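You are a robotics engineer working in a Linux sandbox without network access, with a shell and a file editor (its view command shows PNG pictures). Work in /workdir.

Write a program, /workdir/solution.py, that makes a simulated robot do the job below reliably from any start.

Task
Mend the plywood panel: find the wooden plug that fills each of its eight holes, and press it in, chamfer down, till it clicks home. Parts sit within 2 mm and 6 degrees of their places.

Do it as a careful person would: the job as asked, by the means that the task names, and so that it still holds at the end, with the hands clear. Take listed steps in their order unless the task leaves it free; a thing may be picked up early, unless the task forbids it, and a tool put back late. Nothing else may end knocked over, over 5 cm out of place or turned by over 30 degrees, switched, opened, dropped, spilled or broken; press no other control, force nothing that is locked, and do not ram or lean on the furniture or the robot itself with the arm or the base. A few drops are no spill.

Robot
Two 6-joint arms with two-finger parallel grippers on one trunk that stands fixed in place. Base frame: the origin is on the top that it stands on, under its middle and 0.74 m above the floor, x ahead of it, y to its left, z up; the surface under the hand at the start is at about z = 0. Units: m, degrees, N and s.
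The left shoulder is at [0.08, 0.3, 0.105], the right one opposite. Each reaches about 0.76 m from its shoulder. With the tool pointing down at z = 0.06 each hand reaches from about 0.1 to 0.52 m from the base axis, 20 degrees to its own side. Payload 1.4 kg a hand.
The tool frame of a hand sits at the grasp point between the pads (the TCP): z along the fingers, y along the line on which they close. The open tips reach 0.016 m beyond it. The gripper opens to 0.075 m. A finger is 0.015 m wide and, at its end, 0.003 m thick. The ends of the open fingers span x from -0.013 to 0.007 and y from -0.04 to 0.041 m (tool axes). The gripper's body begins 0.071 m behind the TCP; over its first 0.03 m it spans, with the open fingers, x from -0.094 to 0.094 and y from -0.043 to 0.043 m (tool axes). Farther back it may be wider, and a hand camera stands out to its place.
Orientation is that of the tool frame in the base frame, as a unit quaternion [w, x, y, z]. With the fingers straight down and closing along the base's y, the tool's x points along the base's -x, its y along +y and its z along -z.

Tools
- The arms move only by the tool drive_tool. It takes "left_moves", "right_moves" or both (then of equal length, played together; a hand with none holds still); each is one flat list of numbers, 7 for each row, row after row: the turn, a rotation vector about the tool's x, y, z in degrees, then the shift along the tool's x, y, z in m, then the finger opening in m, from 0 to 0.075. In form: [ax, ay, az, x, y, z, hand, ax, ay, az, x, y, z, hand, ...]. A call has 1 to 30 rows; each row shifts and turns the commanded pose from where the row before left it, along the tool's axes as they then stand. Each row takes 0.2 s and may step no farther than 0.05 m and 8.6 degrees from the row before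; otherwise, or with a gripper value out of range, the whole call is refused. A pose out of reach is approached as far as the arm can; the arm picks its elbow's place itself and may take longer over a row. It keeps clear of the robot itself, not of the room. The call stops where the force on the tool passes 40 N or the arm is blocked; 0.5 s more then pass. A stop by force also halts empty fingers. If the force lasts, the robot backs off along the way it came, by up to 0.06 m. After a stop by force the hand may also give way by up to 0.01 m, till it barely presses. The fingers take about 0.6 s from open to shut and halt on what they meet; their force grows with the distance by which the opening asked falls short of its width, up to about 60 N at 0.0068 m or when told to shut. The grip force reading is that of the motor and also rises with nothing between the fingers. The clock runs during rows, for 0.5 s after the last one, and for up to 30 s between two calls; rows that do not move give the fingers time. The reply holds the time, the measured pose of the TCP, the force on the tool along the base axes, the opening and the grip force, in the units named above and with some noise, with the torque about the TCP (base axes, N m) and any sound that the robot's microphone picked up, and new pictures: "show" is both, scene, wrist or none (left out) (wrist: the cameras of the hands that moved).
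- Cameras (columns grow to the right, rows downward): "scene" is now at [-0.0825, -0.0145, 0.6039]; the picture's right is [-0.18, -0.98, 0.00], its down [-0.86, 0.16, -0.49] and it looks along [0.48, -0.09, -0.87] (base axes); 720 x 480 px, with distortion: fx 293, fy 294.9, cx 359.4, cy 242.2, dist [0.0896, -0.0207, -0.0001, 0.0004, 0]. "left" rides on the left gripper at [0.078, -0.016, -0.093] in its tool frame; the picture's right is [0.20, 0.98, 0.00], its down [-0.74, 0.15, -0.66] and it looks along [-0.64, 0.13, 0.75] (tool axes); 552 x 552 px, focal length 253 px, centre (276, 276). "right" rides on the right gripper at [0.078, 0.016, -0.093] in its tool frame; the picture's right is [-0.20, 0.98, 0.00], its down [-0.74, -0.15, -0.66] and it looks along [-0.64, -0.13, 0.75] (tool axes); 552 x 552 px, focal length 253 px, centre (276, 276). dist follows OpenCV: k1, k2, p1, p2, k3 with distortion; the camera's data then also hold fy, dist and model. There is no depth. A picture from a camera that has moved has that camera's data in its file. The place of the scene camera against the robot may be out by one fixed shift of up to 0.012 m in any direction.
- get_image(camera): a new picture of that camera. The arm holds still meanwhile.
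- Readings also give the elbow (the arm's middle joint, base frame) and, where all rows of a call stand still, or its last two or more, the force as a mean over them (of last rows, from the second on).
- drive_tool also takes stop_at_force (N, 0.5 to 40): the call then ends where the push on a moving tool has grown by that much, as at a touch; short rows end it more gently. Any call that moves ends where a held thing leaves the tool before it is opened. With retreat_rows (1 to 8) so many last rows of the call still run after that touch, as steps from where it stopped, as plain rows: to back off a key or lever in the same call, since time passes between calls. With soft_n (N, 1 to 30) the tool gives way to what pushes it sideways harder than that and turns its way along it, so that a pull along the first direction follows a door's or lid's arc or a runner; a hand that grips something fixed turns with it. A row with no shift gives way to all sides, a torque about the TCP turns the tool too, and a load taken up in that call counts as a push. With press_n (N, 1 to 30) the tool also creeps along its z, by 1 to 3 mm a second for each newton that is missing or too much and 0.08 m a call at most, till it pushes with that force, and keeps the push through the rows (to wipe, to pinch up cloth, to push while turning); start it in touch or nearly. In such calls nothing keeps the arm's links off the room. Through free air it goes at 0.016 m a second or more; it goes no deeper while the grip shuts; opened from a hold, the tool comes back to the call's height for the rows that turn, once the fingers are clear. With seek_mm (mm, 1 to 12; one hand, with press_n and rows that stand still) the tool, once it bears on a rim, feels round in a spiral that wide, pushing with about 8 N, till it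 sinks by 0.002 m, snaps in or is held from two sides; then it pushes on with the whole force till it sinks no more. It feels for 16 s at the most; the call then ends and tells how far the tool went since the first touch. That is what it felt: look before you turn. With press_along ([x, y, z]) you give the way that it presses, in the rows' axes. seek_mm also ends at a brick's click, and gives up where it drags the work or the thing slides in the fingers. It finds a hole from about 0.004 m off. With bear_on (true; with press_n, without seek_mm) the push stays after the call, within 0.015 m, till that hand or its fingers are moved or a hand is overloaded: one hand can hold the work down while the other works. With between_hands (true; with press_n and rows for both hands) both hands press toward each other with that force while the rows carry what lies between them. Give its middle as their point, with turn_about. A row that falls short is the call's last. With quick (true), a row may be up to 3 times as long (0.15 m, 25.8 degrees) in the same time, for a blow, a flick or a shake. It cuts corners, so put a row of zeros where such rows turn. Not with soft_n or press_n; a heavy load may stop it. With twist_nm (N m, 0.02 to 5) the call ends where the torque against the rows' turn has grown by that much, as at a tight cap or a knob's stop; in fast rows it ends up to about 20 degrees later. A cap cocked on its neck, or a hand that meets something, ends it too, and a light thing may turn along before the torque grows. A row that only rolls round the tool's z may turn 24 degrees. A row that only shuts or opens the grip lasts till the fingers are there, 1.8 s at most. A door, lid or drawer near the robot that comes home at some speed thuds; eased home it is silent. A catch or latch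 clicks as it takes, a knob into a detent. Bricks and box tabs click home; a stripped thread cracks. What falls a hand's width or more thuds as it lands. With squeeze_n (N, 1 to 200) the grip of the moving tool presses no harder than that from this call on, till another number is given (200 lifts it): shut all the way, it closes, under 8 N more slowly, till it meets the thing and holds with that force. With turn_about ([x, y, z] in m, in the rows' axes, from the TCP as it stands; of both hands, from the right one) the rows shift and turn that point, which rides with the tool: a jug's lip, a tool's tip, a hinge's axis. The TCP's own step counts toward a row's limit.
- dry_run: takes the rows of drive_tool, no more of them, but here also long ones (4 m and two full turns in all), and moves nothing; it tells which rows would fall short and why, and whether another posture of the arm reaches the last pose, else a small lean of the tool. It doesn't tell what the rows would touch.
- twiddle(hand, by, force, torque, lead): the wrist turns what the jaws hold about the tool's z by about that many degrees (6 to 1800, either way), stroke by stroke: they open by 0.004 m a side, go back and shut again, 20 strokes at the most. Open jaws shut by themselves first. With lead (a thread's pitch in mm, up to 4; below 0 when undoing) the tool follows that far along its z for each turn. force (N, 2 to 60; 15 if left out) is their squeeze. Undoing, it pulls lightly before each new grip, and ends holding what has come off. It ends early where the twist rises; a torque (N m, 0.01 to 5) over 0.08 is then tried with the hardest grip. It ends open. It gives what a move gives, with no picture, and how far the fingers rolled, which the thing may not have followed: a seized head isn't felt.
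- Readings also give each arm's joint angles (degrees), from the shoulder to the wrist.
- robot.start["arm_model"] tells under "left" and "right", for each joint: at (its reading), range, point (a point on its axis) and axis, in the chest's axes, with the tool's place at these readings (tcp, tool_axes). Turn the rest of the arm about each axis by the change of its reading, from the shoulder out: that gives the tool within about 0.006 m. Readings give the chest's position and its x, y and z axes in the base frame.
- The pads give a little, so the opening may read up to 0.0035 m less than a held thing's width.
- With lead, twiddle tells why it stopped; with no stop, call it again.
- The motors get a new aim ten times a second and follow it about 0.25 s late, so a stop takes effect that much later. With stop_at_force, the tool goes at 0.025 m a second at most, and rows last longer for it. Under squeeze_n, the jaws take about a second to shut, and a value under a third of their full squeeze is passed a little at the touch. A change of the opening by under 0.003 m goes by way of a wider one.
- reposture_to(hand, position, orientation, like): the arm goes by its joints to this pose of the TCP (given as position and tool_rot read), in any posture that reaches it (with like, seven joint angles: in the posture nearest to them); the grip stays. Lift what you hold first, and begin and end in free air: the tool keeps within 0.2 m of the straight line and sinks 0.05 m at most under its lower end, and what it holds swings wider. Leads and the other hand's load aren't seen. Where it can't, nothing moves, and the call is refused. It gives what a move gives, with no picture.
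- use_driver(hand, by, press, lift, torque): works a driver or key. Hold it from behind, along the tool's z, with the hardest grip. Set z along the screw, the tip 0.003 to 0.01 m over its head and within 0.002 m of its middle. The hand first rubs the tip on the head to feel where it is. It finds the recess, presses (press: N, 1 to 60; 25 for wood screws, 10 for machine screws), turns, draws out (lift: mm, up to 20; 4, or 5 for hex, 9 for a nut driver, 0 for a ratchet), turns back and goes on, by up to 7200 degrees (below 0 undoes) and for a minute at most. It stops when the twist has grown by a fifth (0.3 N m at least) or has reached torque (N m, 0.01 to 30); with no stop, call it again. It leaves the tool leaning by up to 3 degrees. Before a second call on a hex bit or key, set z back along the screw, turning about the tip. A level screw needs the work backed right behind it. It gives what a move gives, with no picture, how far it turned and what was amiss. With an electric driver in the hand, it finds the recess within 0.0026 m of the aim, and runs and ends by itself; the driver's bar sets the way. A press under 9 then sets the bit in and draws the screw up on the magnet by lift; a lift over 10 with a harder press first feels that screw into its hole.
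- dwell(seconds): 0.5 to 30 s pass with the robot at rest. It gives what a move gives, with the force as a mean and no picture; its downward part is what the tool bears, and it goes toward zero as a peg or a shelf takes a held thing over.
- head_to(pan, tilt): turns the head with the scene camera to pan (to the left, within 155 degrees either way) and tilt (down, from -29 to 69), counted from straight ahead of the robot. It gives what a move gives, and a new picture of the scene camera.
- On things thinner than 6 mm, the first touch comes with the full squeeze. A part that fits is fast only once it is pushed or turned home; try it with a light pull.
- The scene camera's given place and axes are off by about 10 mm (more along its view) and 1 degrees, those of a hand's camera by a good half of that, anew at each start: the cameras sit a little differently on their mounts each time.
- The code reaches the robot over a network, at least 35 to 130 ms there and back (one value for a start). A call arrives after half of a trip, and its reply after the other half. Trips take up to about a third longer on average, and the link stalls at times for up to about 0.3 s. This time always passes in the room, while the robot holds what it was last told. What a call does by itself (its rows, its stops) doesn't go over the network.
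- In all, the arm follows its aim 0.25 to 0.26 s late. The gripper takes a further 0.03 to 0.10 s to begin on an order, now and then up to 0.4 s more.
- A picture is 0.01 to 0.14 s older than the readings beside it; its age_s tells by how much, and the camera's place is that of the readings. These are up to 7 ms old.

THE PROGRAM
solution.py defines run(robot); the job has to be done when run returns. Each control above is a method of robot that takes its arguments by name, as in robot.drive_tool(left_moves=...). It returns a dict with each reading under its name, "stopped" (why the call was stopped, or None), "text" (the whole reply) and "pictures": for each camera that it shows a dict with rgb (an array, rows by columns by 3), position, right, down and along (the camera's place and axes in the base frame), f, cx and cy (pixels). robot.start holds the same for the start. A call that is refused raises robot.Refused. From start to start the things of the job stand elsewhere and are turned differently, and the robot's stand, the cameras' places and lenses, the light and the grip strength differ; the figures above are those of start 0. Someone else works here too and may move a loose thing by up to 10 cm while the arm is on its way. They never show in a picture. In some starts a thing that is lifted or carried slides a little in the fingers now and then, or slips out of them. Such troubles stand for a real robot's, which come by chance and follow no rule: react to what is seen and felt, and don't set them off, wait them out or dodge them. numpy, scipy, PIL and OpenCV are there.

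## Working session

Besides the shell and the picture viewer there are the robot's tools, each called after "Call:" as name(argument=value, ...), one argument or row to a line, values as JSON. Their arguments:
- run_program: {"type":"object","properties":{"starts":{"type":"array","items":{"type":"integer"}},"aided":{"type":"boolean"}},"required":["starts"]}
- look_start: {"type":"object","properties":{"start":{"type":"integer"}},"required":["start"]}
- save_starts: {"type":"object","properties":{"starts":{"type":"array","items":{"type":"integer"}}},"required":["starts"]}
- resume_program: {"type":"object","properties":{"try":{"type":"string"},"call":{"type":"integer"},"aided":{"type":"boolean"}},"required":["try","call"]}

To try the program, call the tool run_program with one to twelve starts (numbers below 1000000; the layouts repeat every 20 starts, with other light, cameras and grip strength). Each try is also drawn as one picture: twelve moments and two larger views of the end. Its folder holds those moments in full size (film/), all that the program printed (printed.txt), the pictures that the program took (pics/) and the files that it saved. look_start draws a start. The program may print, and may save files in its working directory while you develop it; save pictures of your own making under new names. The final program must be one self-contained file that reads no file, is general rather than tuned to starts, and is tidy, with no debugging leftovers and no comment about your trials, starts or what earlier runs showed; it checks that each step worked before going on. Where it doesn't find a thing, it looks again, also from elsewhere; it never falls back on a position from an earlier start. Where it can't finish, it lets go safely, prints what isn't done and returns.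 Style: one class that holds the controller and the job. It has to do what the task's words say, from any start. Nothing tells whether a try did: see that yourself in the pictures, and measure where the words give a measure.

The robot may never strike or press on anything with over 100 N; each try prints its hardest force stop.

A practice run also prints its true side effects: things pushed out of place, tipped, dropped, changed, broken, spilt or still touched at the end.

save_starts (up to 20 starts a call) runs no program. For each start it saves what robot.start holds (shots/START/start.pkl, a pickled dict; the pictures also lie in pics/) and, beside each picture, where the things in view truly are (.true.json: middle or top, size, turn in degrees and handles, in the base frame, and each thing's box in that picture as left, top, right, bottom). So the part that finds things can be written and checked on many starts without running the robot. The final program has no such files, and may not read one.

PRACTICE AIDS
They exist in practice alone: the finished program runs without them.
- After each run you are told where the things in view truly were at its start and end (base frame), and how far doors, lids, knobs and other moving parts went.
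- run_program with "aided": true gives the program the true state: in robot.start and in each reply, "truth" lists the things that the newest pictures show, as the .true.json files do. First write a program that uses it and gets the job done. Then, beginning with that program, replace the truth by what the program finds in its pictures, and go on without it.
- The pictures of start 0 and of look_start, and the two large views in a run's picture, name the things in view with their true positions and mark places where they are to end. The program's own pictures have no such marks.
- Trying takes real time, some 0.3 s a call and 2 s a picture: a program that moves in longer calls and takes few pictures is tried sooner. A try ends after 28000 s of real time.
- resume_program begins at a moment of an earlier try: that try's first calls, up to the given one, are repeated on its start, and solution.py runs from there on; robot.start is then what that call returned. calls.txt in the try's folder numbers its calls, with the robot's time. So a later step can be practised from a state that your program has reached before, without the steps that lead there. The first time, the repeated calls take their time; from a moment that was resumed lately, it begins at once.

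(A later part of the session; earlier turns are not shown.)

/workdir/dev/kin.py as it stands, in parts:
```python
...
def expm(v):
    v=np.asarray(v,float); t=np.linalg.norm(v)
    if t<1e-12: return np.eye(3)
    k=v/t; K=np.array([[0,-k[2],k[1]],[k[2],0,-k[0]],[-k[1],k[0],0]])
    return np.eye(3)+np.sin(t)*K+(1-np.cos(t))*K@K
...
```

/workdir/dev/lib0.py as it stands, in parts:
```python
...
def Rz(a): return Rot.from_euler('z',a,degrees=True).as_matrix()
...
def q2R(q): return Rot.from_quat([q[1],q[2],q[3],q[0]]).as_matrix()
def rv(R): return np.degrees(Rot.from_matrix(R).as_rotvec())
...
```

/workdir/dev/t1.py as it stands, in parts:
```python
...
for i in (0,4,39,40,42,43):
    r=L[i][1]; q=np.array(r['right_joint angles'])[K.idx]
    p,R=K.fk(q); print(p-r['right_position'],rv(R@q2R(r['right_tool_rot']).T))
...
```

Call:
run_program(
  starts=[3,13,16],
  aided=true,
)

```text
start 3: the program ran to its end; ended at 66 s after 38 calls; force stops 0; side effects: none; picture: runs/003_start3/film.png
truly, at the start (base frame, m): plywood panel middle [0.294, -0.266, 0.012], turned -90.0 degrees; medium round plug middle [0.436, -0.604, 0.012], turned -96.0 degrees; small boat plug middle [0.349, 0.083, 0.012], turned -110.0 degrees; tiny round plug middle [0.356, 0.173, 0.012], turned -96.0 degrees; large oval plug middle [0.279, 0.161, 0.012], turned -88.0 degrees; small oval plug middle [0.431, -0.701, 0.012], turned -131.0 degrees; large round plug middle [0.427, 0.158, 0.012], turned -96.0 degrees; large boat plug middle [0.359, -0.651, 0.012], turned -84.0 degrees; small round plug middle [0.275, 0.066, 0.012], turned -96.0 degrees; plug tray middle [0.35, 0.113, 0.006], turned -96.0 degrees; sound board middle [0.666, 0.054, 0.036], turned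 -90.0 degrees; sound board middle [0.67, 0.051, 0.012], turned -89.0 degrees; plug tray middle [0.43, -0.659, 0.006], turned -96.0 degrees
truly, at the end (base frame, m): plywood panel middle [0.294, -0.266, 0.012], turned -90.0 degrees; medium round plug middle [0.436, -0.604, 0.012], turned -96.0 degrees; small boat plug middle [0.349, 0.083, 0.012], turned -110.0 degrees; tiny round plug middle [0.356, 0.173, 0.012], turned -96.0 degrees; large oval plug middle [0.279, 0.161, 0.012], turned -88.0 degrees; small oval plug middle [0.431, -0.701, 0.012], turned -131.0 degrees; large round plug middle [0.427, 0.158, 0.012], turned -96.0 degrees; large boat plug middle [0.359, -0.651, 0.012], turned -84.0 degrees; small round plug middle [0.275, 0.066, 0.012], turned -96.0 degrees; plug tray middle [0.43, -0.659, 0.006], turned -96.0 degrees; plug tray middle [0.35, 0.113, 0.006], turned -96.0 degrees; sound board middle [0.666, 0.054, 0.036], turned -90.0 degrees; sound board middle [0.67, 0.051, 0.012], turned -89.0 degrees
0.1 q [7.7, 16.8, 0.0, 99.5, 78.4, 90.2, -0.2] 
24 panel t=40.8 p [ 0.345  -0.2651  0.1379] err [ 1.   0.9 -2.1] rot [-0.13  0.34  0.4 ] F [-1.2, 0.4, -1.4] o 0.0749 0.0 q [7.1, 13.3, 0.0, 86.8, 80.1, 90.1, 0.0] 
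25 rtray t=43.6 p [ 0.4306 -0.626   0.1301] err [0.6 3.  0.1] rot [-0.5  -0.37  0.44] F [-8.5, 8.0, -5.1] o 0.0749 0.2 q [-41.3, 46.9, 0.0, 37.1, 75.4, 90.2, 0.0] 
26 rtray t=44.9 p [ 0.4302 -0.6556  0.0816] err [0.2 3.4 1.6] rot [-0.09  0.18  0.35] F [-7.5, 7.5, -3.7] o 0.0749 0.1 q [-43.8, 51.1, 0.0, 40.9, 68.0, 90.2, -0.1] 
27 rtray t=46.8 p [ 0.4306 -0.6584  0.0763] err [ 0.6  0.6 -3.7] rot [0.16 0.6  0.23] F [2.0, -1.9, 0.9] o 0.0749 0.0 q [-47.6, 47.7, 0.0, 49.1, 63.7, 89.1, 41.4] 
28 rtray t=48.6 p [ 0.4292 -0.6581  0.0578] err [-0.8  0.9 -2.2] rot [0.15 0.26 0.15] F [-1.7, 1.1, -0.7] o 0.0749 0.1 q [-49.3, 46.3, 0.0, 56.3, 62.8, 88.7, 74.8] 
29 rtray t=49.8 p [ 0.3737 -0.6568  0.0497] err [ 3.7  2.2 -0.3] rot [ 0.29 -0.06 -0.16] F [0.0, -1.1, 0.3] o 0.0749 0.1 q [-53.4, 44.4, 0.0, 60.2, 65.7, 89.1, 56.1] 
30 rtray t=52.4 p [ 0.4306 -0.6108  0.1316] err [ 0.6 -1.8  1.6] rot [-0.13 -0.18 -0.17] F [-3.5, 3.0, -2.0] o 0.0749 0.1 q [-40.0, 43.3, 0.0, 43.2, 73.3, 90.1, 0.1] 
31 ltray t=54.0 p [0.3807 0.1428 0.1202] err [ 0.7 -0.2  0.2] rot [-0.25 -0.06  0.37] F [-2.2, 1.3, -1.4] o 0.075 0.2 q [26.0, 29.3, 0.0, 68.6, 81.8, 89.8, 0.1] 
32 ltray t=55.2 p [0.399  0.116  0.0801] err [-1.   3.   0.1] rot [-0.11  0.03  0.32] F [-2.9, 1.2, -0.5] o 0.075 0.0 q [28.5, 36.6, 0.0, 66.4, 77.0, 89.9, 0.0] 
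33 ltray t=57.4 p [0.3492 0.1133 0.0783] err [-0.8  0.3 -1.7] rot [0.13 0.34 0.32] F [2.5, -1.3, 0.4] o 0.075 0.0 q [37.5, 24.1, 0.0, 85.9, 70.4, 89.9, -40.0] 
34 ltray t=58.8 p [0.3502 0.0838 0.0629] err [0.2 0.8 2.9] rot [-0.51 -0.46  0.32] F [0.3, 0.9, 0.5] o 0.075 0.0 q [42.3, 25.6, 0.0, 87.2, 66.6, 90.0, -54.1] 
35 ltray t=60.0 p [0.2893 0.1116 0.0504] err [-0.7 -1.4  0.4] rot [0.26 0.22 0.1 ] F [1.5, -1.9, 0.4] o 0.075 0.0 q [46.1, 13.3, 0.0, 106.9, 60.1, 89.9, -52.8] 
36 ltray t=62.8 p [0.3999 0.1417 0.0506] err [-0.1 -1.3  0.6] rot [-0.04 -0.7  -0.62] F [-2.6, 1.2, -0.4] o 0.075 0.0 q [25.1, 33.7, 0.0, 77.6, 68.1, 90.2, -0.3] 
37 ltray t=65.0 p [0.3495 0.0108 0.1003] err [-0.5 -2.2  0.3] rot [0.03 0.04 0.2 ] F [-1.3, 1.1, -1.1] o 0.075 0.1 q [48.0, 30.5, 0.0, 70.8, 68.8, 90.6, -26.5] 
38 ltray t=66.4 p [ 0.3507 -0.0878  0.1014] err [ 0.7 -0.8  1.4] rot [ 0.08 -0.01 -0.06] F [-2.0, 2.5, -2.1] o 0.075 0.0 q [55.0, 40.7, 0.0, 54.9, 64.4, 90.6, -18.4]

start 13: the program ran to its end; ended at 70 s after 38 calls; force stops 0; side effects: none; picture: runs/003_start13/film.png
truly, at the start (base frame, m): plywood panel middle [0.302, -0.269, 0.012], turned -91.0 degrees; medium round plug middle [0.295, -0.614, 0.012], turned -60.0 degrees; small boat plug middle [0.314, 0.091, 0.012], turned -99.0 degrees; tiny round plug middle [0.304, 0.181, 0.012], turned -85.0 degrees; large oval plug middle [0.231, 0.154, 0.012], turned -77.0 degrees; small oval plug middle [0.348, -0.696, 0.012], turned -95.0 degrees; large round plug middle [0.376, 0.179, 0.012], turned -85.0 degrees; large boat plug middle [0.26, -0.698, 0.012], turned -48.0 degrees; small round plug middle [0.244, 0.06, 0.012], turned -85.0 degrees; plug tray middle [0.309, 0.121, 0.006],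 turned -85.0 degrees; sound board middle [0.666, 0.054, 0.036], turned -90.0 degrees; sound board middle [0.67, 0.051, 0.012], turned -89.0 degrees; plug tray middle [0.323, -0.662, 0.006], turned -60.0 degrees
truly, at the end (base frame, m): plywood panel middle [0.302, -0.269, 0.012], turned -91.0 degrees; medium round plug middle [0.295, -0.614, 0.012], turned -60.0 degrees; small boat plug middle [0.314, 0.091, 0.012], turned -99.0 degrees; tiny round plug middle [0.304, 0.181, 0.012], turned -85.0 degrees; large oval plug middle [0.231, 0.154, 0.012], turned -77.0 degrees; small oval plug middle [0.398, -0.657, 0.012], turned -91.0 degrees; large round plug middle [0.376, 0.179, 0.012], turned -85.0 degrees; large boat plug middle [0.26, -0.698, 0.012], turned -48.0 degrees; small round plug middle [0.244, 0.06, 0.012], turned -85.0 degrees; plug tray middle [0.323, -0.662, 0.006], turned -60.0 degrees; plug tray middle [0.309, 0.121, 0.006], turned -85.0 degrees; sound board middle [0.666, 0.054, 0.036], turned -90.0 degrees; sound board middle [0.67, 0.051, 0.012], turned -89.0 degrees
 [7.2, 17.5, 0.0, 98.6, 78.5, 90.2, -0.3] 
24 panel t=42.9 p [ 0.3494 -0.2693  0.1381] err [-2.6 -0.3 -1.9] rot [-0.02  0.34  0.36] F [-1.3, -0.1, -1.1] o 0.0751 0.1 q [6.1, 14.2, 0.0, 85.7, 80.4, 90.0, -0.3] 
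25 rtray t=45.8 p [ 0.3206 -0.6314  0.1294] err [-2.4  0.6 -0.6] rot [-0.15  0.39  0.18] F [-1.9, 2.2, -0.7] o 0.0751 0.0 q [-51.7, 24.6, 0.0, 73.4, 62.1, 90.3, -0.4] 
26 rtray t=47.1 p [ 0.3236 -0.6617  0.0819] err [0.6 0.3 1.9] rot [-0.24 -0.    0.48] F [0.1, -0.1, 0.8] o 0.0751 0.1 q [-53.9, 30.4, 0.0, 75.6, 53.8, 90.0, -0.3] 
27 rtray t=49.1 p [ 0.3228 -0.6619  0.0779] err [-0.2  0.1 -2.1] rot [0.13 0.42 0.4 ] F [1.2, -1.6, 0.2] o 0.0751 0.1 q [-58.1, 28.4, 0.0, 80.4, 51.5, 88.8, 40.7] 
28 rtray t=51.0 p [ 0.3234 -0.6619  0.0605] err [0.4 0.1 0.5] rot [-0.28  0.09  0.32] F [0.3, 2.2, -2.0] o 0.0751 0.0 q [-59.9, 28.5, 0.0, 84.9, 51.4, 88.6, 73.9] 
29 rtray t=52.3 p [ 0.2648 -0.6605  0.0518] err [1.8 1.5 1.8] rot [ 0.01 -0.2   0.04] F [-0.4, 2.7, -0.7] o 0.0751 0.2 q [-65.8, 28.8, 0.0, 85.0, 56.0, 88.9, 55.0] 
30 rtray t=55.0 p [ 0.3221 -0.6122  0.1266] err [-0.9 -0.2 -3.4] rot [ 0.45  0.2  -0.43] F [2.2, -2.3, 1.4] o 0.0751 0.1 q [-50.1, 21.6, 0.0, 78.3, 60.6, 89.9, 0.4] 
31 ltray t=56.6 p [0.3379 0.1503 0.1201] err [-1.1 -0.7  0.1] rot [-0.03  0.36 -0.02] F [1.8, -0.4, 0.0] o 0.0749 0.0 q [28.2, 19.6, 0.0, 82.6, 78.0, 89.8, 0.1] 
32 ltray t=57.9 p [0.3577 0.121  0.0817] err [-1.3  0.   1.7] rot [0.17 0.19 0.17] F [3.9, -2.0, 1.7] o 0.0749 0.0 q [31.0, 27.3, 0.0, 80.6, 72.4, 90.1, 0.2] 
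33 ltray t=60.2 p [0.3096 0.1212 0.0797] err [ 0.6  0.2 -0.3] rot [0.38 0.28 0.53] F [1.3, -1.1, 0.1] o 0.0749 0.1 q [40.9, 15.9, 0.0, 96.8, 67.7, 90.1, -39.4] 
34 ltray t=61.7 p [0.3099 0.0923 0.0614] err [0.9 1.3 1.4] rot [0.  0.  0.6] F [-3.2, 4.2, -1.0] o 0.0749 0.0 q [45.9, 18.2, 0.0, 97.9, 63.8, 90.0, -53.5] 
35 ltray t=62.9 p [0.2499 0.1216 0.049 ] err [ 0.9  0.6 -1. ] rot [ 0.38  0.44 -0.2 ] F [4.1, -3.1, 0.0] o 0.0749 0.0 q [50.9, 6.0, 0.0, 115.9, 58.7, 90.0, -52.7] 
36 ltray t=65.8 p [0.3579 0.151  0.0494] err [-1.1  0.  -0.6] rot [ 0.09 -0.14 -0.22] F [-5.0, 2.6, -1.7] o 0.0749 0.0 q [26.6, 24.8, 0.0, 91.6, 63.5, 90.1, -0.1] 
37 ltray t=68.1 p [0.3075 0.0202 0.0983] err [-1.5 -0.8 -1.7] rot [-0.07  0.22  0.63] F [-0.8, 0.4, -0.4] o 0.0749 0.1 q [51.7, 21.9, 0.0, 83.7, 64.4, 90.4, -26.0] 
38 ltray t=69.6 p [ 0.307  -0.0766  0.1016] err [-2.   2.4  1.6] rot [ 0.25  0.35 -0.14] F [-1.5, 2.6, -0.1] o 0.0749 0.0 q [58.7, 31.3, 0.0, 69.9, 59.3, 90.5, -18.2]

start 16: the program ran to its end; ended at 72 s after 38 calls; force stops 0; side effects: none; picture: runs/003_start16/film.png
truly, at the start (base frame, m): plywood panel middle [0.305, -0.282, 0.012], turned -93.0 degrees; medium round plug middle [0.278, -0.619, 0.012], turned -76.0 degrees; small boat plug middle [0.31, 0.086, 0.012], turned -106.0 degrees; tiny round plug middle [0.311, 0.176, 0.012], turned -92.0 degrees; large oval plug middle [0.235, 0.158, 0.012], turned -84.0 degrees; small oval plug middle [0.307, -0.712, 0.012], turned -111.0 degrees; large round plug middle [0.382, 0.166, 0.012], turned -92.0 degrees; large boat plug middle [0.222, -0.69, 0.012], turned -64.0 degrees; small round plug middle [0.238, 0.063, 0.012], turned -92.0 degrees; plug tray middle [0.309, 0.116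, 0.006], turned -92.0 degrees; sound board middle [0.666, 0.054, 0.036], turned -90.0 degrees; sound board middle [0.67, 0.051, 0.012], turned -89.0 degrees; plug tray middle [0.291, -0.673, 0.006], turned -76.0 degrees
truly, at the end (base frame, m): plywood panel middle [0.305, -0.282, 0.012], turned -93.0 degrees; medium round plug middle [0.278, -0.619, 0.012], turned -76.0 degrees; small boat plug middle [0.372, 0.059, 0.012], turned -95.0 degrees; tiny round plug middle [0.311, 0.176, 0.012], turned -92.0 degrees; large oval plug middle [0.235, 0.158, 0.012], turned -84.0 degrees; small oval plug middle [0.307, -0.712, 0.012], turned -111.0 degrees; large round plug middle [0.382, 0.166, 0.012], turned -92.0 degrees; large boat plug middle [0.222, -0.69, 0.012], turned -64.0 degrees; small round plug middle [0.238, 0.063, 0.012], turned -92.0 degrees; plug tray middle [0.291, -0.673, 0.006], turned -76.0 degrees; plug tray middle [0.309, 0.116, 0.006], turned -92.0 degrees; sound board middle [0.666, 0.054, 0.036], turned -90.0 degrees; sound board middle [0.67, 0.051, 0.012], turned -89.0 degrees
 [4.1, 18.0, 0.0, 98.0, 78.4, 90.4, 0.0] 
24 panel t=44.2 p [ 0.3542 -0.2822  0.138 ] err [-0.8 -0.2 -2. ] rot [-0.23  0.11  0.06] F [-1.9, -0.1, -2.5] o 0.0752 0.0 q [3.5, 14.9, 0.0, 84.8, 80.5, 90.2, 0.1] 
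25 rtray t=47.1 p [ 0.288  -0.6408  0.1312] err [-3.   2.2  1.2] rot [-0.13  0.12  0.07] F [-1.1, 1.8, -1.2] o 0.0752 0.1 q [-56.1, 21.7, 0.0, 77.1, 61.1, 90.1, -0.3] 
26 rtray t=48.4 p [ 0.2906 -0.6729  0.0817] err [-0.4  0.1  1.7] rot [-0.4  -0.06  0.23] F [1.8, -2.3, 1.5] o 0.0752 0.2 q [-58.2, 28.0, 0.0, 79.3, 52.3, 90.0, -0.2] 
27 rtray t=50.5 p [ 0.2906 -0.6718  0.0786] err [-0.4  1.2 -1.4] rot [0.19 0.25 0.44] F [1.2, -2.4, 0.3] o 0.0752 0.0 q [-62.5, 26.2, 0.0, 83.6, 50.5, 88.6, 40.5] 
28 rtray t=52.5 p [ 0.2907 -0.672   0.0618] err [-0.3  1.   1.8] rot [-0.29  0.14  0.29] F [3.2, -3.3, 0.7] o 0.0752 0.0 q [-64.3, 26.3, 0.0, 88.0, 50.6, 88.5, 73.9] 
29 rtray t=53.8 p [ 0.2322 -0.6734  0.0516] err [ 1.2 -0.4  1.6] rot [-0.69 -0.65 -0.24] F [0.0, 0.6, -0.1] o 0.0752 0.0 q [-70.8, 27.4, 0.0, 87.3, 54.5, 88.8, 55.0] 
30 rtray t=56.5 p [ 0.2898 -0.6226  0.1265] err [-1.2  0.4 -3.5] rot [ 0.37  0.21 -0.46] F [-1.0, 1.7, -1.6] o 0.0752 0.1 q [-54.5, 18.8, 0.0, 82.1, 59.5, 90.1, 0.3] 
31 ltray t=58.4 p [0.3384 0.1464 0.121 ] err [-0.6  0.4  1. ] rot [-0.19  0.17 -0.06] F [-1.2, 1.4, -1.6] o 0.075 0.0 q [28.8, 19.9, 0.0, 82.0, 78.2, 89.8, -0.1] 
32 ltray t=59.7 p [0.3583 0.1178 0.0819] err [-0.7  1.8  1.9] rot [0.09 0.33 0.28] F [-2.2, 1.7, -0.8] o 0.075 0.0 q [31.4, 27.8, 0.0, 79.7, 72.7, 89.9, 0.1] 
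33 ltray t=62.0 p [0.3091 0.1169 0.079 ] err [ 0.1  0.9 -1. ] rot [0.06 0.25 0.38] F [1.8, -1.4, 0.8] o 0.075 0.0 q [41.5, 16.2, 0.0, 96.5, 67.5, 89.9, -39.6] 
34 ltray t=63.5 p [0.309  0.0869 0.0623] err [0.  0.9 2.3] rot [-0.35 -0.29  0.54] F [-0.3, 0.6, 0.6] o 0.075 0.1 q [46.7, 18.5, 0.0, 97.3, 63.8, 89.9, -53.4] 
35 ltray t=64.8 p [0.2491 0.1155 0.0498] err [ 0.1 -0.5 -0.2] rot [0.18 0.14 0.1 ] F [1.3, -1.6, 0.7] o 0.075 0.0 q [51.9, 6.4, 0.0, 115.2, 58.6, 90.0, -52.3] 
36 ltray t=67.9 p [0.3585 0.1451 0.0507] err [-0.5 -0.9  0.7] rot [-0.05 -0.22 -0.29] F [3.3, -1.6, 1.0] o 0.075 0.0 q [27.4, 25.3, 0.0, 90.5, 64.0, 90.0, -0.2] 
37 ltray t=70.2 p [0.3092 0.0161 0.1007] err [0.2 0.1 0.7] rot [-0.19  0.17  0.55] F [-0.7, 1.5, -1.3] o 0.075 0.1 q [51.9, 22.7, 0.0, 82.1, 65.1, 90.4, -26.4] 
38 ltray t=71.7 p [ 0.3082 -0.082   0.1016] err [-0.8  2.   1.6] rot [ 0.28  0.45 -0.23] F [-1.5, 2.3, -1.3] o 0.075 0.1 q [58.9, 32.6, 0.0, 67.8, 60.0, 90.4, -18.4]
```

```bash
cd /workdir; python3 -c "
import cv2,numpy as np,pickle
L=pickle.load(open('runs/003_start13/log.pkl','rb'))
def im(i):
    P=L[i][1]['pictures']; return list(P.values())[0]['rgb'][:,:,::-1]
idx=[1,5,10,28,33,35]
a=[im(i) for i in idx]
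cv2.imwrite('z.png',np.vstack([np.hstack(a[:3]),np.hstack(a[3:])]))
"
```

```text
(no output)
```

View /workdir/z.png

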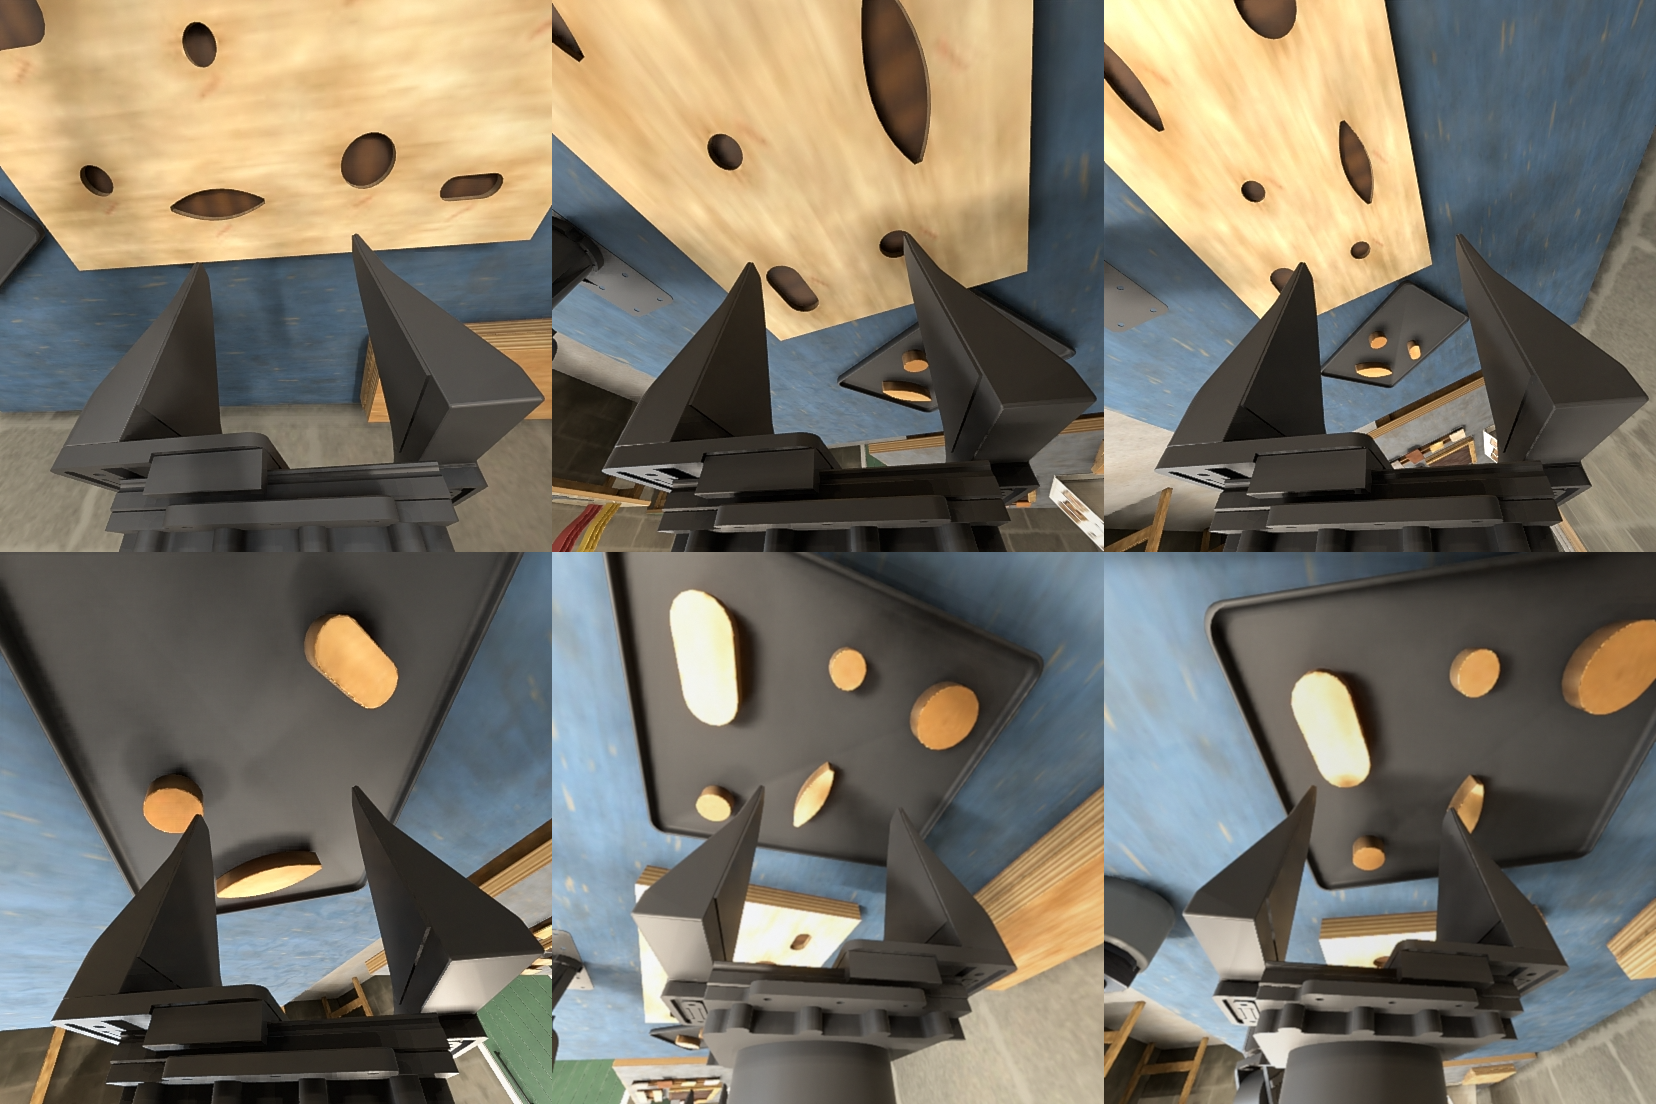

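```bash
cd /workdir; cat > dev/t2.py <<'EOF'
import pickle,sys,cv2
sys.path.insert(0,'dev')
from lib0 import *; from kin import *
for s in range(0,20,3):
    d=pickle.load(open(f'shots/{s}/start.pkl','rb'))
    for h in ('left','right'):
        P=d['pictures'][h];R=q2R(d[h+'_tool_rot']);p=np.array(d[h+'_position'])
        print(s,h,R.T@(P['position']-p),R.T@P['right'],R.T@P['along'],P['f'],P['cx'],P['cy'],P.get('dist'))
L=pickle.load(open('runs/003_start3/log.pkl','rb'))
ims=[]
for i in (1,20,10,19):
    P=L[i][1]['pictures']['right']
    c=np.array([0.294,-0.266]); 
    u,v=np.meshgrid(np.arange(-280,280),np.arange(-160,160))
    X=np.stack([c[0]-v*0.001,c[1]-u*0.001,0*u+0.024],-1)-P['position']
    z=X@P['along']; mx=(P['cx']+P['f']*(X@P['right'])/z).astype('f4'); my=(P['cy']+P['f']*(X@P['down'])/z).astype('f4')
    ims.append(cv2.remap(P['rgb'],mx,my,cv2.INTER_LINEAR))
cv2.imwrite('z.png',np.vstack([np.hstack(ims[:2]),np.hstack(ims[2:])])[:,:,::-1])
EOF
python3 dev/t2.py
```

```text
0 left [ 0.0773 -0.0161 -0.0947] [ 0.2032  0.9791 -0.0026] [-0.6424  0.1355  0.7542] 253.0 276.0 276.0 None
0 right [ 0.0779  0.0168 -0.0939] [-0.2023  0.9793  0.0008] [-0.6427 -0.1333  0.7545] 253.0 276.0 276.0 None
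3 left [ 0.078  -0.0159 -0.0948] [ 0.2025  0.9793 -0.0006] [-0.6435  0.1335  0.7537] 253.0 276.0 276.0 None
3 right [ 0.0775  0.0157 -0.0936] [-0.2034  0.979  -0.0017] [-0.6421 -0.1321  0.7552] 253.0 276.0 276.0 None
6 left [ 0.0775 -0.0157 -0.0943] [0.2043 0.9789 0.0003] [-0.6422  0.1337  0.7549] 253.0 276.0 276.0 None
6 right [ 0.0779  0.0161 -0.0936] [-0.2018  0.9795  0.0009] [-0.6427 -0.1332  0.7544] 253.0 276.0 276.0 None
9 left [ 0.0772 -0.0158 -0.0947] [0.2025 0.9793 0.0002] [-0.6418  0.1326  0.7553] 253.0 276.0 276.0 None
9 right [ 0.0777  0.0165 -0.0934] [-0.2031  0.9792  0.0004] [-0.643  -0.1336  0.7542] 253.0 276.0 276.0 None
12 left [ 0.0779 -0.016  -0.0946] [ 0.2032  0.9792 -0.0007] [-0.6421  0.1338  0.7549] 253.0 276.0 276.0 None
12 right [ 0.0779  0.0162 -0.0939] [-0.2043  0.9789  0.0014] [-0.6414 -0.1349  0.7552] 253.0 276.0 276.0 None
15 left [ 0.0775 -0.0159 -0.0945] [0.2044 0.9789 0.0002] [-0.6431  0.1342  0.7538] 253.0 276.0 276.0 None
15 right [ 0.078   0.016  -0.0937] [-0.2023  0.9793  0.0022] [-0.6441 -0.1348  0.7529] 253.0 276.0 276.0 None
18 left [ 0.0772 -0.0163 -0.0944] [ 0.201   0.9796 -0.0013] [-0.6443  0.1331  0.7531] 253.0 276.0 276.0 None
18 right [ 0.077   0.0164 -0.0938] [-0.2045  0.9789  0.0002] [-0.6421 -0.1344  0.7548] 253.0 276.0 276.0 None
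```

View /workdir/z.png

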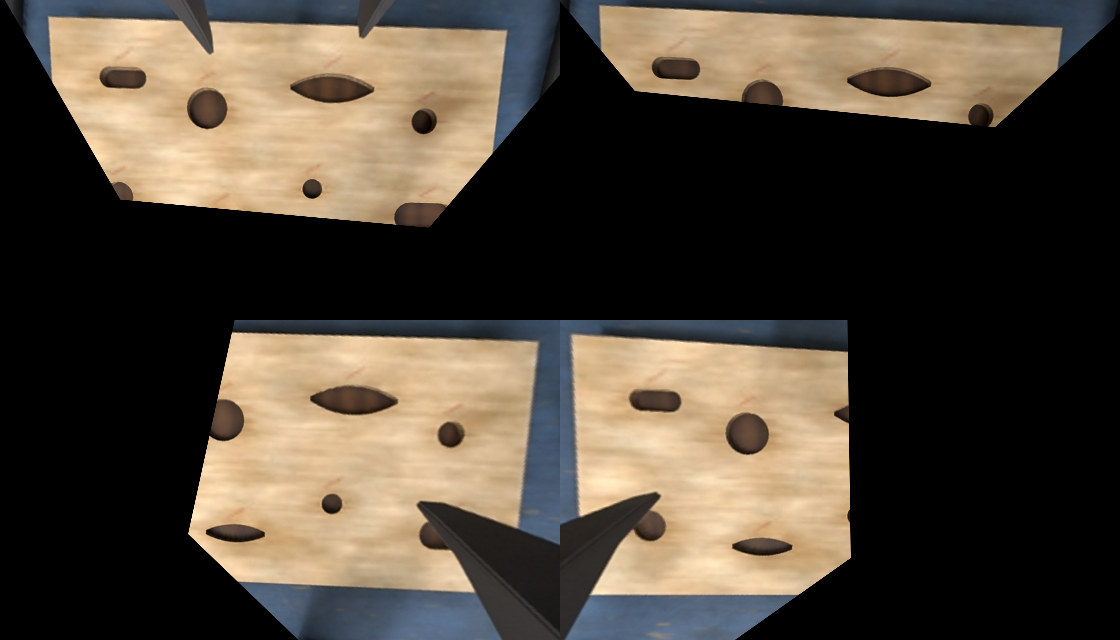

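```bash
cd /workdir; cat > dev/vis0.py <<'EOF'
import numpy as np, cv2
from scipy.ndimage import map_coordinates, gaussian_filter1d
from scipy.optimize import least_squares
from kin import *
def outline(kind,L,W,tip=0.003,n=64):
    """closed ccw polygon"""
    if kind=='round':
        a=np.arange(n)*2*np.pi/n; return np.c_[np.cos(a),np.sin(a)]*L/2
    if kind=='oval':
        m=n//4; a=(np.arange(m)+.5)/m*np.pi-np.pi/2; s=(L-W)/2
        h=np.r_[np.c_[s+W/2*np.cos(a),W/2*np.sin(a)],np.c_[s-(np.arange(m)+.5)/m*2*s,np.full(m,W/2)]]
        return np.r_[h,-h]
    if kind=='boat':
        m=n//2; x=(L/2)*(1-(np.arange(m)+.5)/m*2); sag=(W-tip)/2; r=(L*L/4+sag*sag)/(2*sag)
        h=np.c_[x,np.sqrt(r*r-x*x)-r+W/2]
        return np.r_[h,-h]
    if kind=='rect':
        t=np.linspace(-1,1,42)[1:-1];u=np.linspace(-1,1,26)[1:-1]
        h=np.r_[np.c_[np.full(len(u),L/2),u*W/2],np.c_[-t*L/2,np.full(len(t),W/2)]]
        return np.r_[h,-h]
def normals(o,kind):
    d1=np.roll(o,-1,0)-o;d0=o-np.roll(o,1,0)
    d1/=np.linalg.norm(d1,axis=1)[:,None];d0/=np.linalg.norm(d0,axis=1)[:,None]
    ok=(d0*d1).sum(1)>0.9
    d=d0+d1;d/=np.linalg.norm(d,axis=1)[:,None]
    return np.c_[d[:,1],-d[:,0]],ok
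def camof(P): 
    R=np.c_[P['right'],P['down'],P['along']]; return Rot.from_matrix(R).as_matrix(),np.array(P['position'])
def proj(R,p,X):
    c=(X-p)@R; return 276+253*c[:,:2]/c[:,2:],c[:,2]
def back(R,p,uv,z):
    d=np.c_[(np.atleast_2d(uv)-276)/253,np.ones(len(np.atleast_2d(uv)))]@R.T
    return p+d*((z-p[2])/d[:,2])[:,None]
def rot2(a): return np.array([[np.cos(a),-np.sin(a)],[np.sin(a),np.cos(a)]])
EOF
cat > dev/ba.py <<'EOF'
import pickle,sys
sys.path.insert(0,'dev')
from lib0 import *; from vis0 import *
HOLES=[['oval',-0.15,0.065,0,0.047,0.021],['round',-0.067,0.035,0,0.041,0.041],['boat',0.055,0.06,0,0.083,0.029],['round',0.15,0.025,0,0.026,0.026],
['round',0.04,-0.045,0,0.021,0.021],['oval',0.155,-0.07,0,0.063,0.031],['round',-0.155,-0.055,0,0.031,0.031],['boat',-0.05,-0.075,0,0.059,0.019]]
if os.path.exists('dev/holes.pkl'): HOLES=pickle.load(open('dev/holes.pkl','rb'))
def model(H):
    X=[];N=[];I=[];OK=[]
    for i,h in enumerate(H+[['rect',0,0,0,0.44,0.24]]):
        k,u,v,a,L,W=h[:6]
        o=outline(k,L,W,*h[6:]);n,ok=normals(o,k)
        X.append(o@rot2(a).T+[u,v]);N.append(n@rot2(a).T*(-1 if k=='rect' else 1));I+=[i]*len(o);OK.append(ok)
    X=np.vstack(X);N=np.vstack(N)
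    return np.c_[X,np.zeros(len(X))],np.c_[N,np.zeros(len(X))],np.array(I),np.concatenate(OK)
def lum(rgb): return rgb[...,0].astype('f4')
def handmask(rgb):
    f=cv2.GaussianBlur(rgb,(0,0),1.5).astype('f4'); m=f.mean(-1)
    grey=((f.max(-1)-f.min(-1))<0.18*m+4)&(m<150)
    grey[:225]=0
    return cv2.dilate(cv2.morphologyEx(grey.astype('u1'),cv2.MORPH_OPEN,np.ones((5,5),'u1')),np.ones((13,13),'u1'))>0
def edges(g,mask,R,p,X,N,OK,rad):
    uv,z=proj(R,p,X); T=np.c_[-N[:,1],N[:,0],0*N[:,0]]
    t=proj(R,p,X+1e-4*T)[0]-uv; t/=np.linalg.norm(t,axis=1)[:,None]
    n=np.c_[t[:,1],-t[:,0]]; n*=np.sign(((proj(R,p,X+1e-4*N)[0]-uv)*n).sum(1))[:,None]
    ok=OK&(z>0.03)&(uv>rad+4).all(1)&(uv<547-rad).all(1)
    ok[ok]&=~mask[uv[ok,1].astype(int),uv[ok,0].astype(int)]
    s=np.arange(-rad-3,rad+3.01,0.25)
    Q=uv[:,None]+s[None,:,None]*n[:,None]
    prof=map_coordinates(g,[Q[...,1],Q[...,0]],order=1,mode='nearest')
    d=gaussian_filter1d(prof,3,axis=1,order=1)*4
    d[:,:12]=0;d[:,-12:]=0
    # outermost strong peak
    pk=(d>=np.roll(d,1,1))&(d>np.roll(d,-1,1))&(d>0.45*d.max(1)[:,None])&(d>8)
    k=len(s)-1-np.argmax(pk[:,::-1],1); ok&=pk.any(1)&(k>12)&(k<len(s)-13)
    k=np.clip(k,1,len(s)-2);i=np.arange(len(k))
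    a,b,c=d[i,k-1],d[i,k],d[i,k+1]
    off=s[k]+0.25*0.5*(a-c)/np.minimum(a-2*b+c,-1e-6)
    return uv+off[:,None]*n,n,ok
def upd(R,p,x): return expm(x[:3])@R,p+x[3:]
def fitpose(rgb,R,p,M):
    X,N,I,OK=M; g=lum(rgb);mask=handmask(rgb)
    for rad in (14,10,6,4,2.5):
        e,n,ok=edges(g,mask,R,p,X,N,OK,rad)
        f=lambda x:((proj(*upd(R,p,x),X[ok])[0]-e[ok])*n[ok]).sum(1)
        r=least_squares(f,np.zeros(6),loss='cauchy',f_scale=rad/5,x_scale=[1,1,1,.2,.2,.2]); R,p=upd(R,p,r.x)
    return R,p,e,n,ok,f(r.x)
def initpose(rgb,R,p,M,H):
    """coarse: chamfer match of wood boundary"""
    f=cv2.GaussianBlur(rgb,(0,0),1).astype('f4'); hm=handmask(rgb)
    wood=((f[...,0]>0.6*np.percentile(f[:276,:,0],90))&(f[...,0]>1.05*f[...,2])).astype('u1')
    b=(cv2.morphologyEx(wood,cv2.MORPH_GRADIENT,np.ones((2,2),'u1'))>0)&~hm
    ys,xs=np.nonzero(b[2:300,2:-2]);uv=np.c_[xs+2,ys+2][::3].astype(float)
    w=back(R,p,uv,0);uv=uv[(abs(w[:,0])<0.27)&(abs(w[:,1])<0.16)]
    from scipy.spatial import cKDTree
    T=cKDTree(M[0][:,:2]);best=None
    for dx in np.arange(-.04,.041,.02):
      for dy in np.arange(-.04,.041,.02):
        x=np.r_[0,0,0,dx,dy,0]
        c=np.minimum(T.query(back(*upd(R,p,x),uv,0)[:,:2])[0],0.02).mean()
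        if best is None or c<best[0]: best=(c,x)
    x=best[1]
    for sc in (0.02,0.01,0.005,0.005,0.003,0.003,0.002,0.002):
        j=T.query(back(*upd(R,p,x),uv,0)[:,:2])[1]
        x=least_squares(lambda x:np.r_[((back(*upd(R,p,x),uv,0)-M[0][j])*M[1][j]).sum(1),x[:3]*0.02,x[5]*0.1],x,loss='cauchy',f_scale=sc).x
    return upd(R,p,x)
def topanel(R,p,t):
    A=Rz(t['yaw']);c=np.array(t['centre'])+[0,0,0.012]
    return A.T@R,A.T@(p-c)
if __name__=='__main__':
    out=[]
    M=model(HOLES)
    for s in (3,13,16):
        L=pickle.load(open(f'runs/003_start{s}/log.pkl','rb'));t=[t for t in L[0][1]['truth'] if t['name']=='plywood panel'][0]
        for i,(tag,r) in enumerate(L):
            if tag!='panel': continue
            P=r['pictures']['right'];R0,p0=topanel(*camof(P),t)
            R,p=initpose(P['rgb'],R0,p0,M,HOLES)
            R,p,e,n,ok,res=fitpose(P['rgb'],R,p,M)
            print(s,i,ok.sum(),'%.2f'%np.median(abs(res)),np.round(rv(R@R0.T),1),np.round((p-p0)*1000,1))
            out.append(dict(s=s,i=i,R=R,p=p,e=e,n=n,ok=ok,res=res,R0=R0,p0=p0,t=t,q=r['right_joint angles'],F=r['right_wrist_force'],Mo=r['right_moment']))
    pickle.dump(out,open('dev/views.pkl','wb'))
EOF
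python3 dev/ba.py | awk 'NR%3==0'
```

```text
3 3 214 0.59 [-1.  -1.1  1.1] [ -8.8 -13.    1.4]
3 6 169 0.24 [-4.1  3.9  2.7] [-11.7   0.3   1.6]
3 9 242 0.64 [0.4 3.3 0.9] [  3.  -18.3   5.5]
3 12 179 0.28 [-2.  -1.   1.6] [10.3  0.2  0.8]
3 15 207 0.26 [-2.1 -4.9  0.2] [ 5.7 12.3  1.5]
3 18 262 0.47 [-4.6 -3.7  2.1] [-2.4 14.7  2.3]
3 21 137 0.37 [-3.5 -2.5  1.9] [13.5  3.1 -1. ]
3 24 307 0.45 [-0.1 -0.2  1. ] [  6.7 -14.9  -0.3]
13 3 169 0.29 [-0.2 -2.2 -2.4] [-11.6  -3.1  -5.9]
13 6 154 0.29 [-1.3  0.8 -1. ] [ 0.2 -2.7 -6.4]
13 9 247 0.90 [-1.5 -0.3 -1.6] [ 0.6  1.3 -4.3]
13 12 176 0.23 [ 1.2 -1.8 -1.3] [-2.8 -2.2 -8.9]
13 15 164 0.30 [ 1.6 -3.5 -2.9] [-1.6 -5.9 -1.8]
13 18 234 0.50 [-0.2 -3.9 -1.6] [-7.  -3.9  2.6]
13 21 135 0.27 [ 1.  -2.9 -3.6] [-6.6 -4.1 -5.1]
13 24 283 0.40 [ 2.  -1.6 -2.1] [ -4.  -11.   -8.6]
16 3 197 0.35 [ 0.2 -3.7 -2.3] [-19.4 -18.6  14.4]
16 6 178 0.33 [-2.   0.7 -0.3] [-9.5  6.  16.7]
16 9 242 0.62 [ 3.2 -0.1 -2.1] [ -5.5 -15.4  20.9]
16 12 231 0.45 [ 2.2 -3.6 -2.1] [ -6.9 -21.2  16.1]
16 15 216 0.30 [ 3.4 -3.6 -2.6] [ 6.9 -8.2 23. ]
16 18 258 0.40 [ 1.  -4.5 -1.1] [ 1.2 -3.8 28.6]
16 21 172 0.31 [ 1.6 -3.6 -3.6] [ -4.9 -25.2  11.9]
16 24 329 0.59 [ 3.1 -3.  -1.3] [ -7.1 -26.9  11.8]
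```

```bash
cd /workdir; cat > dev/ba2.py <<'EOF'
from ba import *
from scipy.sparse import lil_matrix
V=pickle.load(open('dev/views.pkl','rb'))
H0=[list(h)+([0.003] if h[0]=='boat' and len(h)==6 else []) for h in HOLES]
def mk(x):
    H=[]
    for i,h in enumerate(H0):
        d=x[6*i:6*i+6]*1e-3
        if h[0]=='round': H.append([h[0],h[1]+d[0],h[2]+d[1],0,h[4]+d[3],h[4]+d[3]])
        else: H.append([h[0],h[1]+d[0],h[2]+d[1],h[3]+d[2]*30,h[4]+d[3]*(h[0]!='boat'),h[5]+d[4]]+([h[6]+d[5]] if h[0]=='boat' else []))
    return H
def f(x):
    X,N,I,OK=model(mk(x)); out=[]
    for k,v in enumerate(V):
        R,p=upd(v['R'],v['p'],x[54+6*k:60+6*k]*[4e-3,4e-3,4e-3,1e-3,1e-3,1e-3]); ok=v['ok']
        b=x[48+(3,13,16).index(v['s'])]
        out.append(((proj(R,p,X[ok])[0]-v['e'][ok])*v['n'][ok]).sum(1)+b)
    return np.r_[np.concatenate(out),x[:54]*0.01]
n=54+6*len(V);m=len(f(np.zeros(n)))
S=lil_matrix((m,n),dtype=int);S[:,:54]=1;o=0
for k,v in enumerate(V): S[o:o+v['ok'].sum(),54+6*k:60+6*k]=1;o+=v['ok'].sum()
r=least_squares(f,np.zeros(n),jac_sparsity=S,loss='soft_l1',f_scale=0.2,max_nfev=25,diff_step=None)
H=mk(r.x)
for h in H: print(h[0],np.round(np.array(h[1:])*1000,2))
print('bias',r.x[48:51],np.median(abs(r.fun)))
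pickle.dump(H,open('dev/holes.pkl','wb'))
EOF
cd dev; cd ..; export PYTHONPATH=dev; time python3 dev/ba2.py; python3 dev/ba.py >/dev/null; python3 dev/ba2.py;  python3 dev/ba.py | awk '{printf "%s ",$4}'
```

```text
Traceback (most recent call last):
  File "/workdir/dev/ba2.py", line 1, in <module>
    from ba import *
  File "/workdir/dev/ba.py", line 3, in <module>
    from lib0 import *; from vis0 import *
                        ^^^^^^^^^^^^^^^^^^
  File "/workdir/dev/vis0.py", line 1, in <module>
    import numpy as np, cv2
ModuleNotFoundError: No module named 'cv2'

real	0m0.632s
user	0m0.736s
sys	0m0.084s
Traceback (most recent call last):
  File "/workdir/dev/ba.py", line 3, in <module>
    from lib0 import *; from vis0 import *
                        ^^^^^^^^^^^^^^^^^^
  File "/workdir/dev/vis0.py", line 1, in <module>
    import numpy as np, cv2
ModuleNotFoundError: No module named 'cv2'
Traceback (most recent call last):
  File "/workdir/dev/ba2.py", line 1, in <module>
    from ba import *
  File "/workdir/dev/ba.py", line 3, in <module>
    from lib0 import *; from vis0 import *
                        ^^^^^^^^^^^^^^^^^^
  File "/workdir/dev/vis0.py", line 1, in <module>
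    import numpy as np, cv2
ModuleNotFoundError: No module named 'cv2'
Traceback (most recent call last):
  File "/workdir/dev/ba.py", line 3, in <module>
    from lib0 import *; from vis0 import *
                        ^^^^^^^^^^^^^^^^^^
  File "/workdir/dev/vis0.py", line 1, in <module>
    import numpy as np, cv2
ModuleNotFoundError: No module named 'cv2'
```

```bash
cd /workdir; time python3 dev/ba2.py >/dev/null; python3 dev/ba.py >/dev/null; python3 dev/ba2.py;  python3 dev/ba.py | awk '{printf "%s ",$4}'
```

```text
oval [-150.08   66.12   -2.95   46.25   20.63]
round [-67.1   39.1    0.    40.33  40.33]
boat [55.83 62.07  0.31 83.   28.37  3.48]
round [148.96  33.03   0.    25.38  25.38]
round [ 40.91 -37.95   0.    20.34  20.34]
oval [157.89 -64.    -1.08  62.16  30.48]
round [-158.05  -51.91    0.     30.34   30.34]
boat [-52.02 -70.93   0.03  59.    18.39   3.82]
bias [-0.2696 -0.1893 -0.313 ] 0.0887167104896674
0.25 0.21 0.21 0.23 0.26 0.23 0.26 0.25 0.29 0.29 0.23 0.21 0.26 0.27 0.23 0.22 0.24 0.28 0.25 0.22 0.20 0.19 0.24 0.22 0.16 0.15 0.15 0.17 0.17 0.17 0.19 0.17 0.19 0.21 0.17 0.16 0.18 0.18 0.15 0.15 0.18 0.21 0.21 0.14 0.16 0.16 0.17 0.15 0.25 0.20 0.24 0.28 0.26 0.26 0.32 0.29 0.32 0.32 0.26 0.19 0.21 0.26 0.26 0.25 0.27 0.31 0.31 0.21 0.23 0.21 0.29 0.23 
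real	0m44.776s
user	0m58.525s
sys	0m0.488s
```

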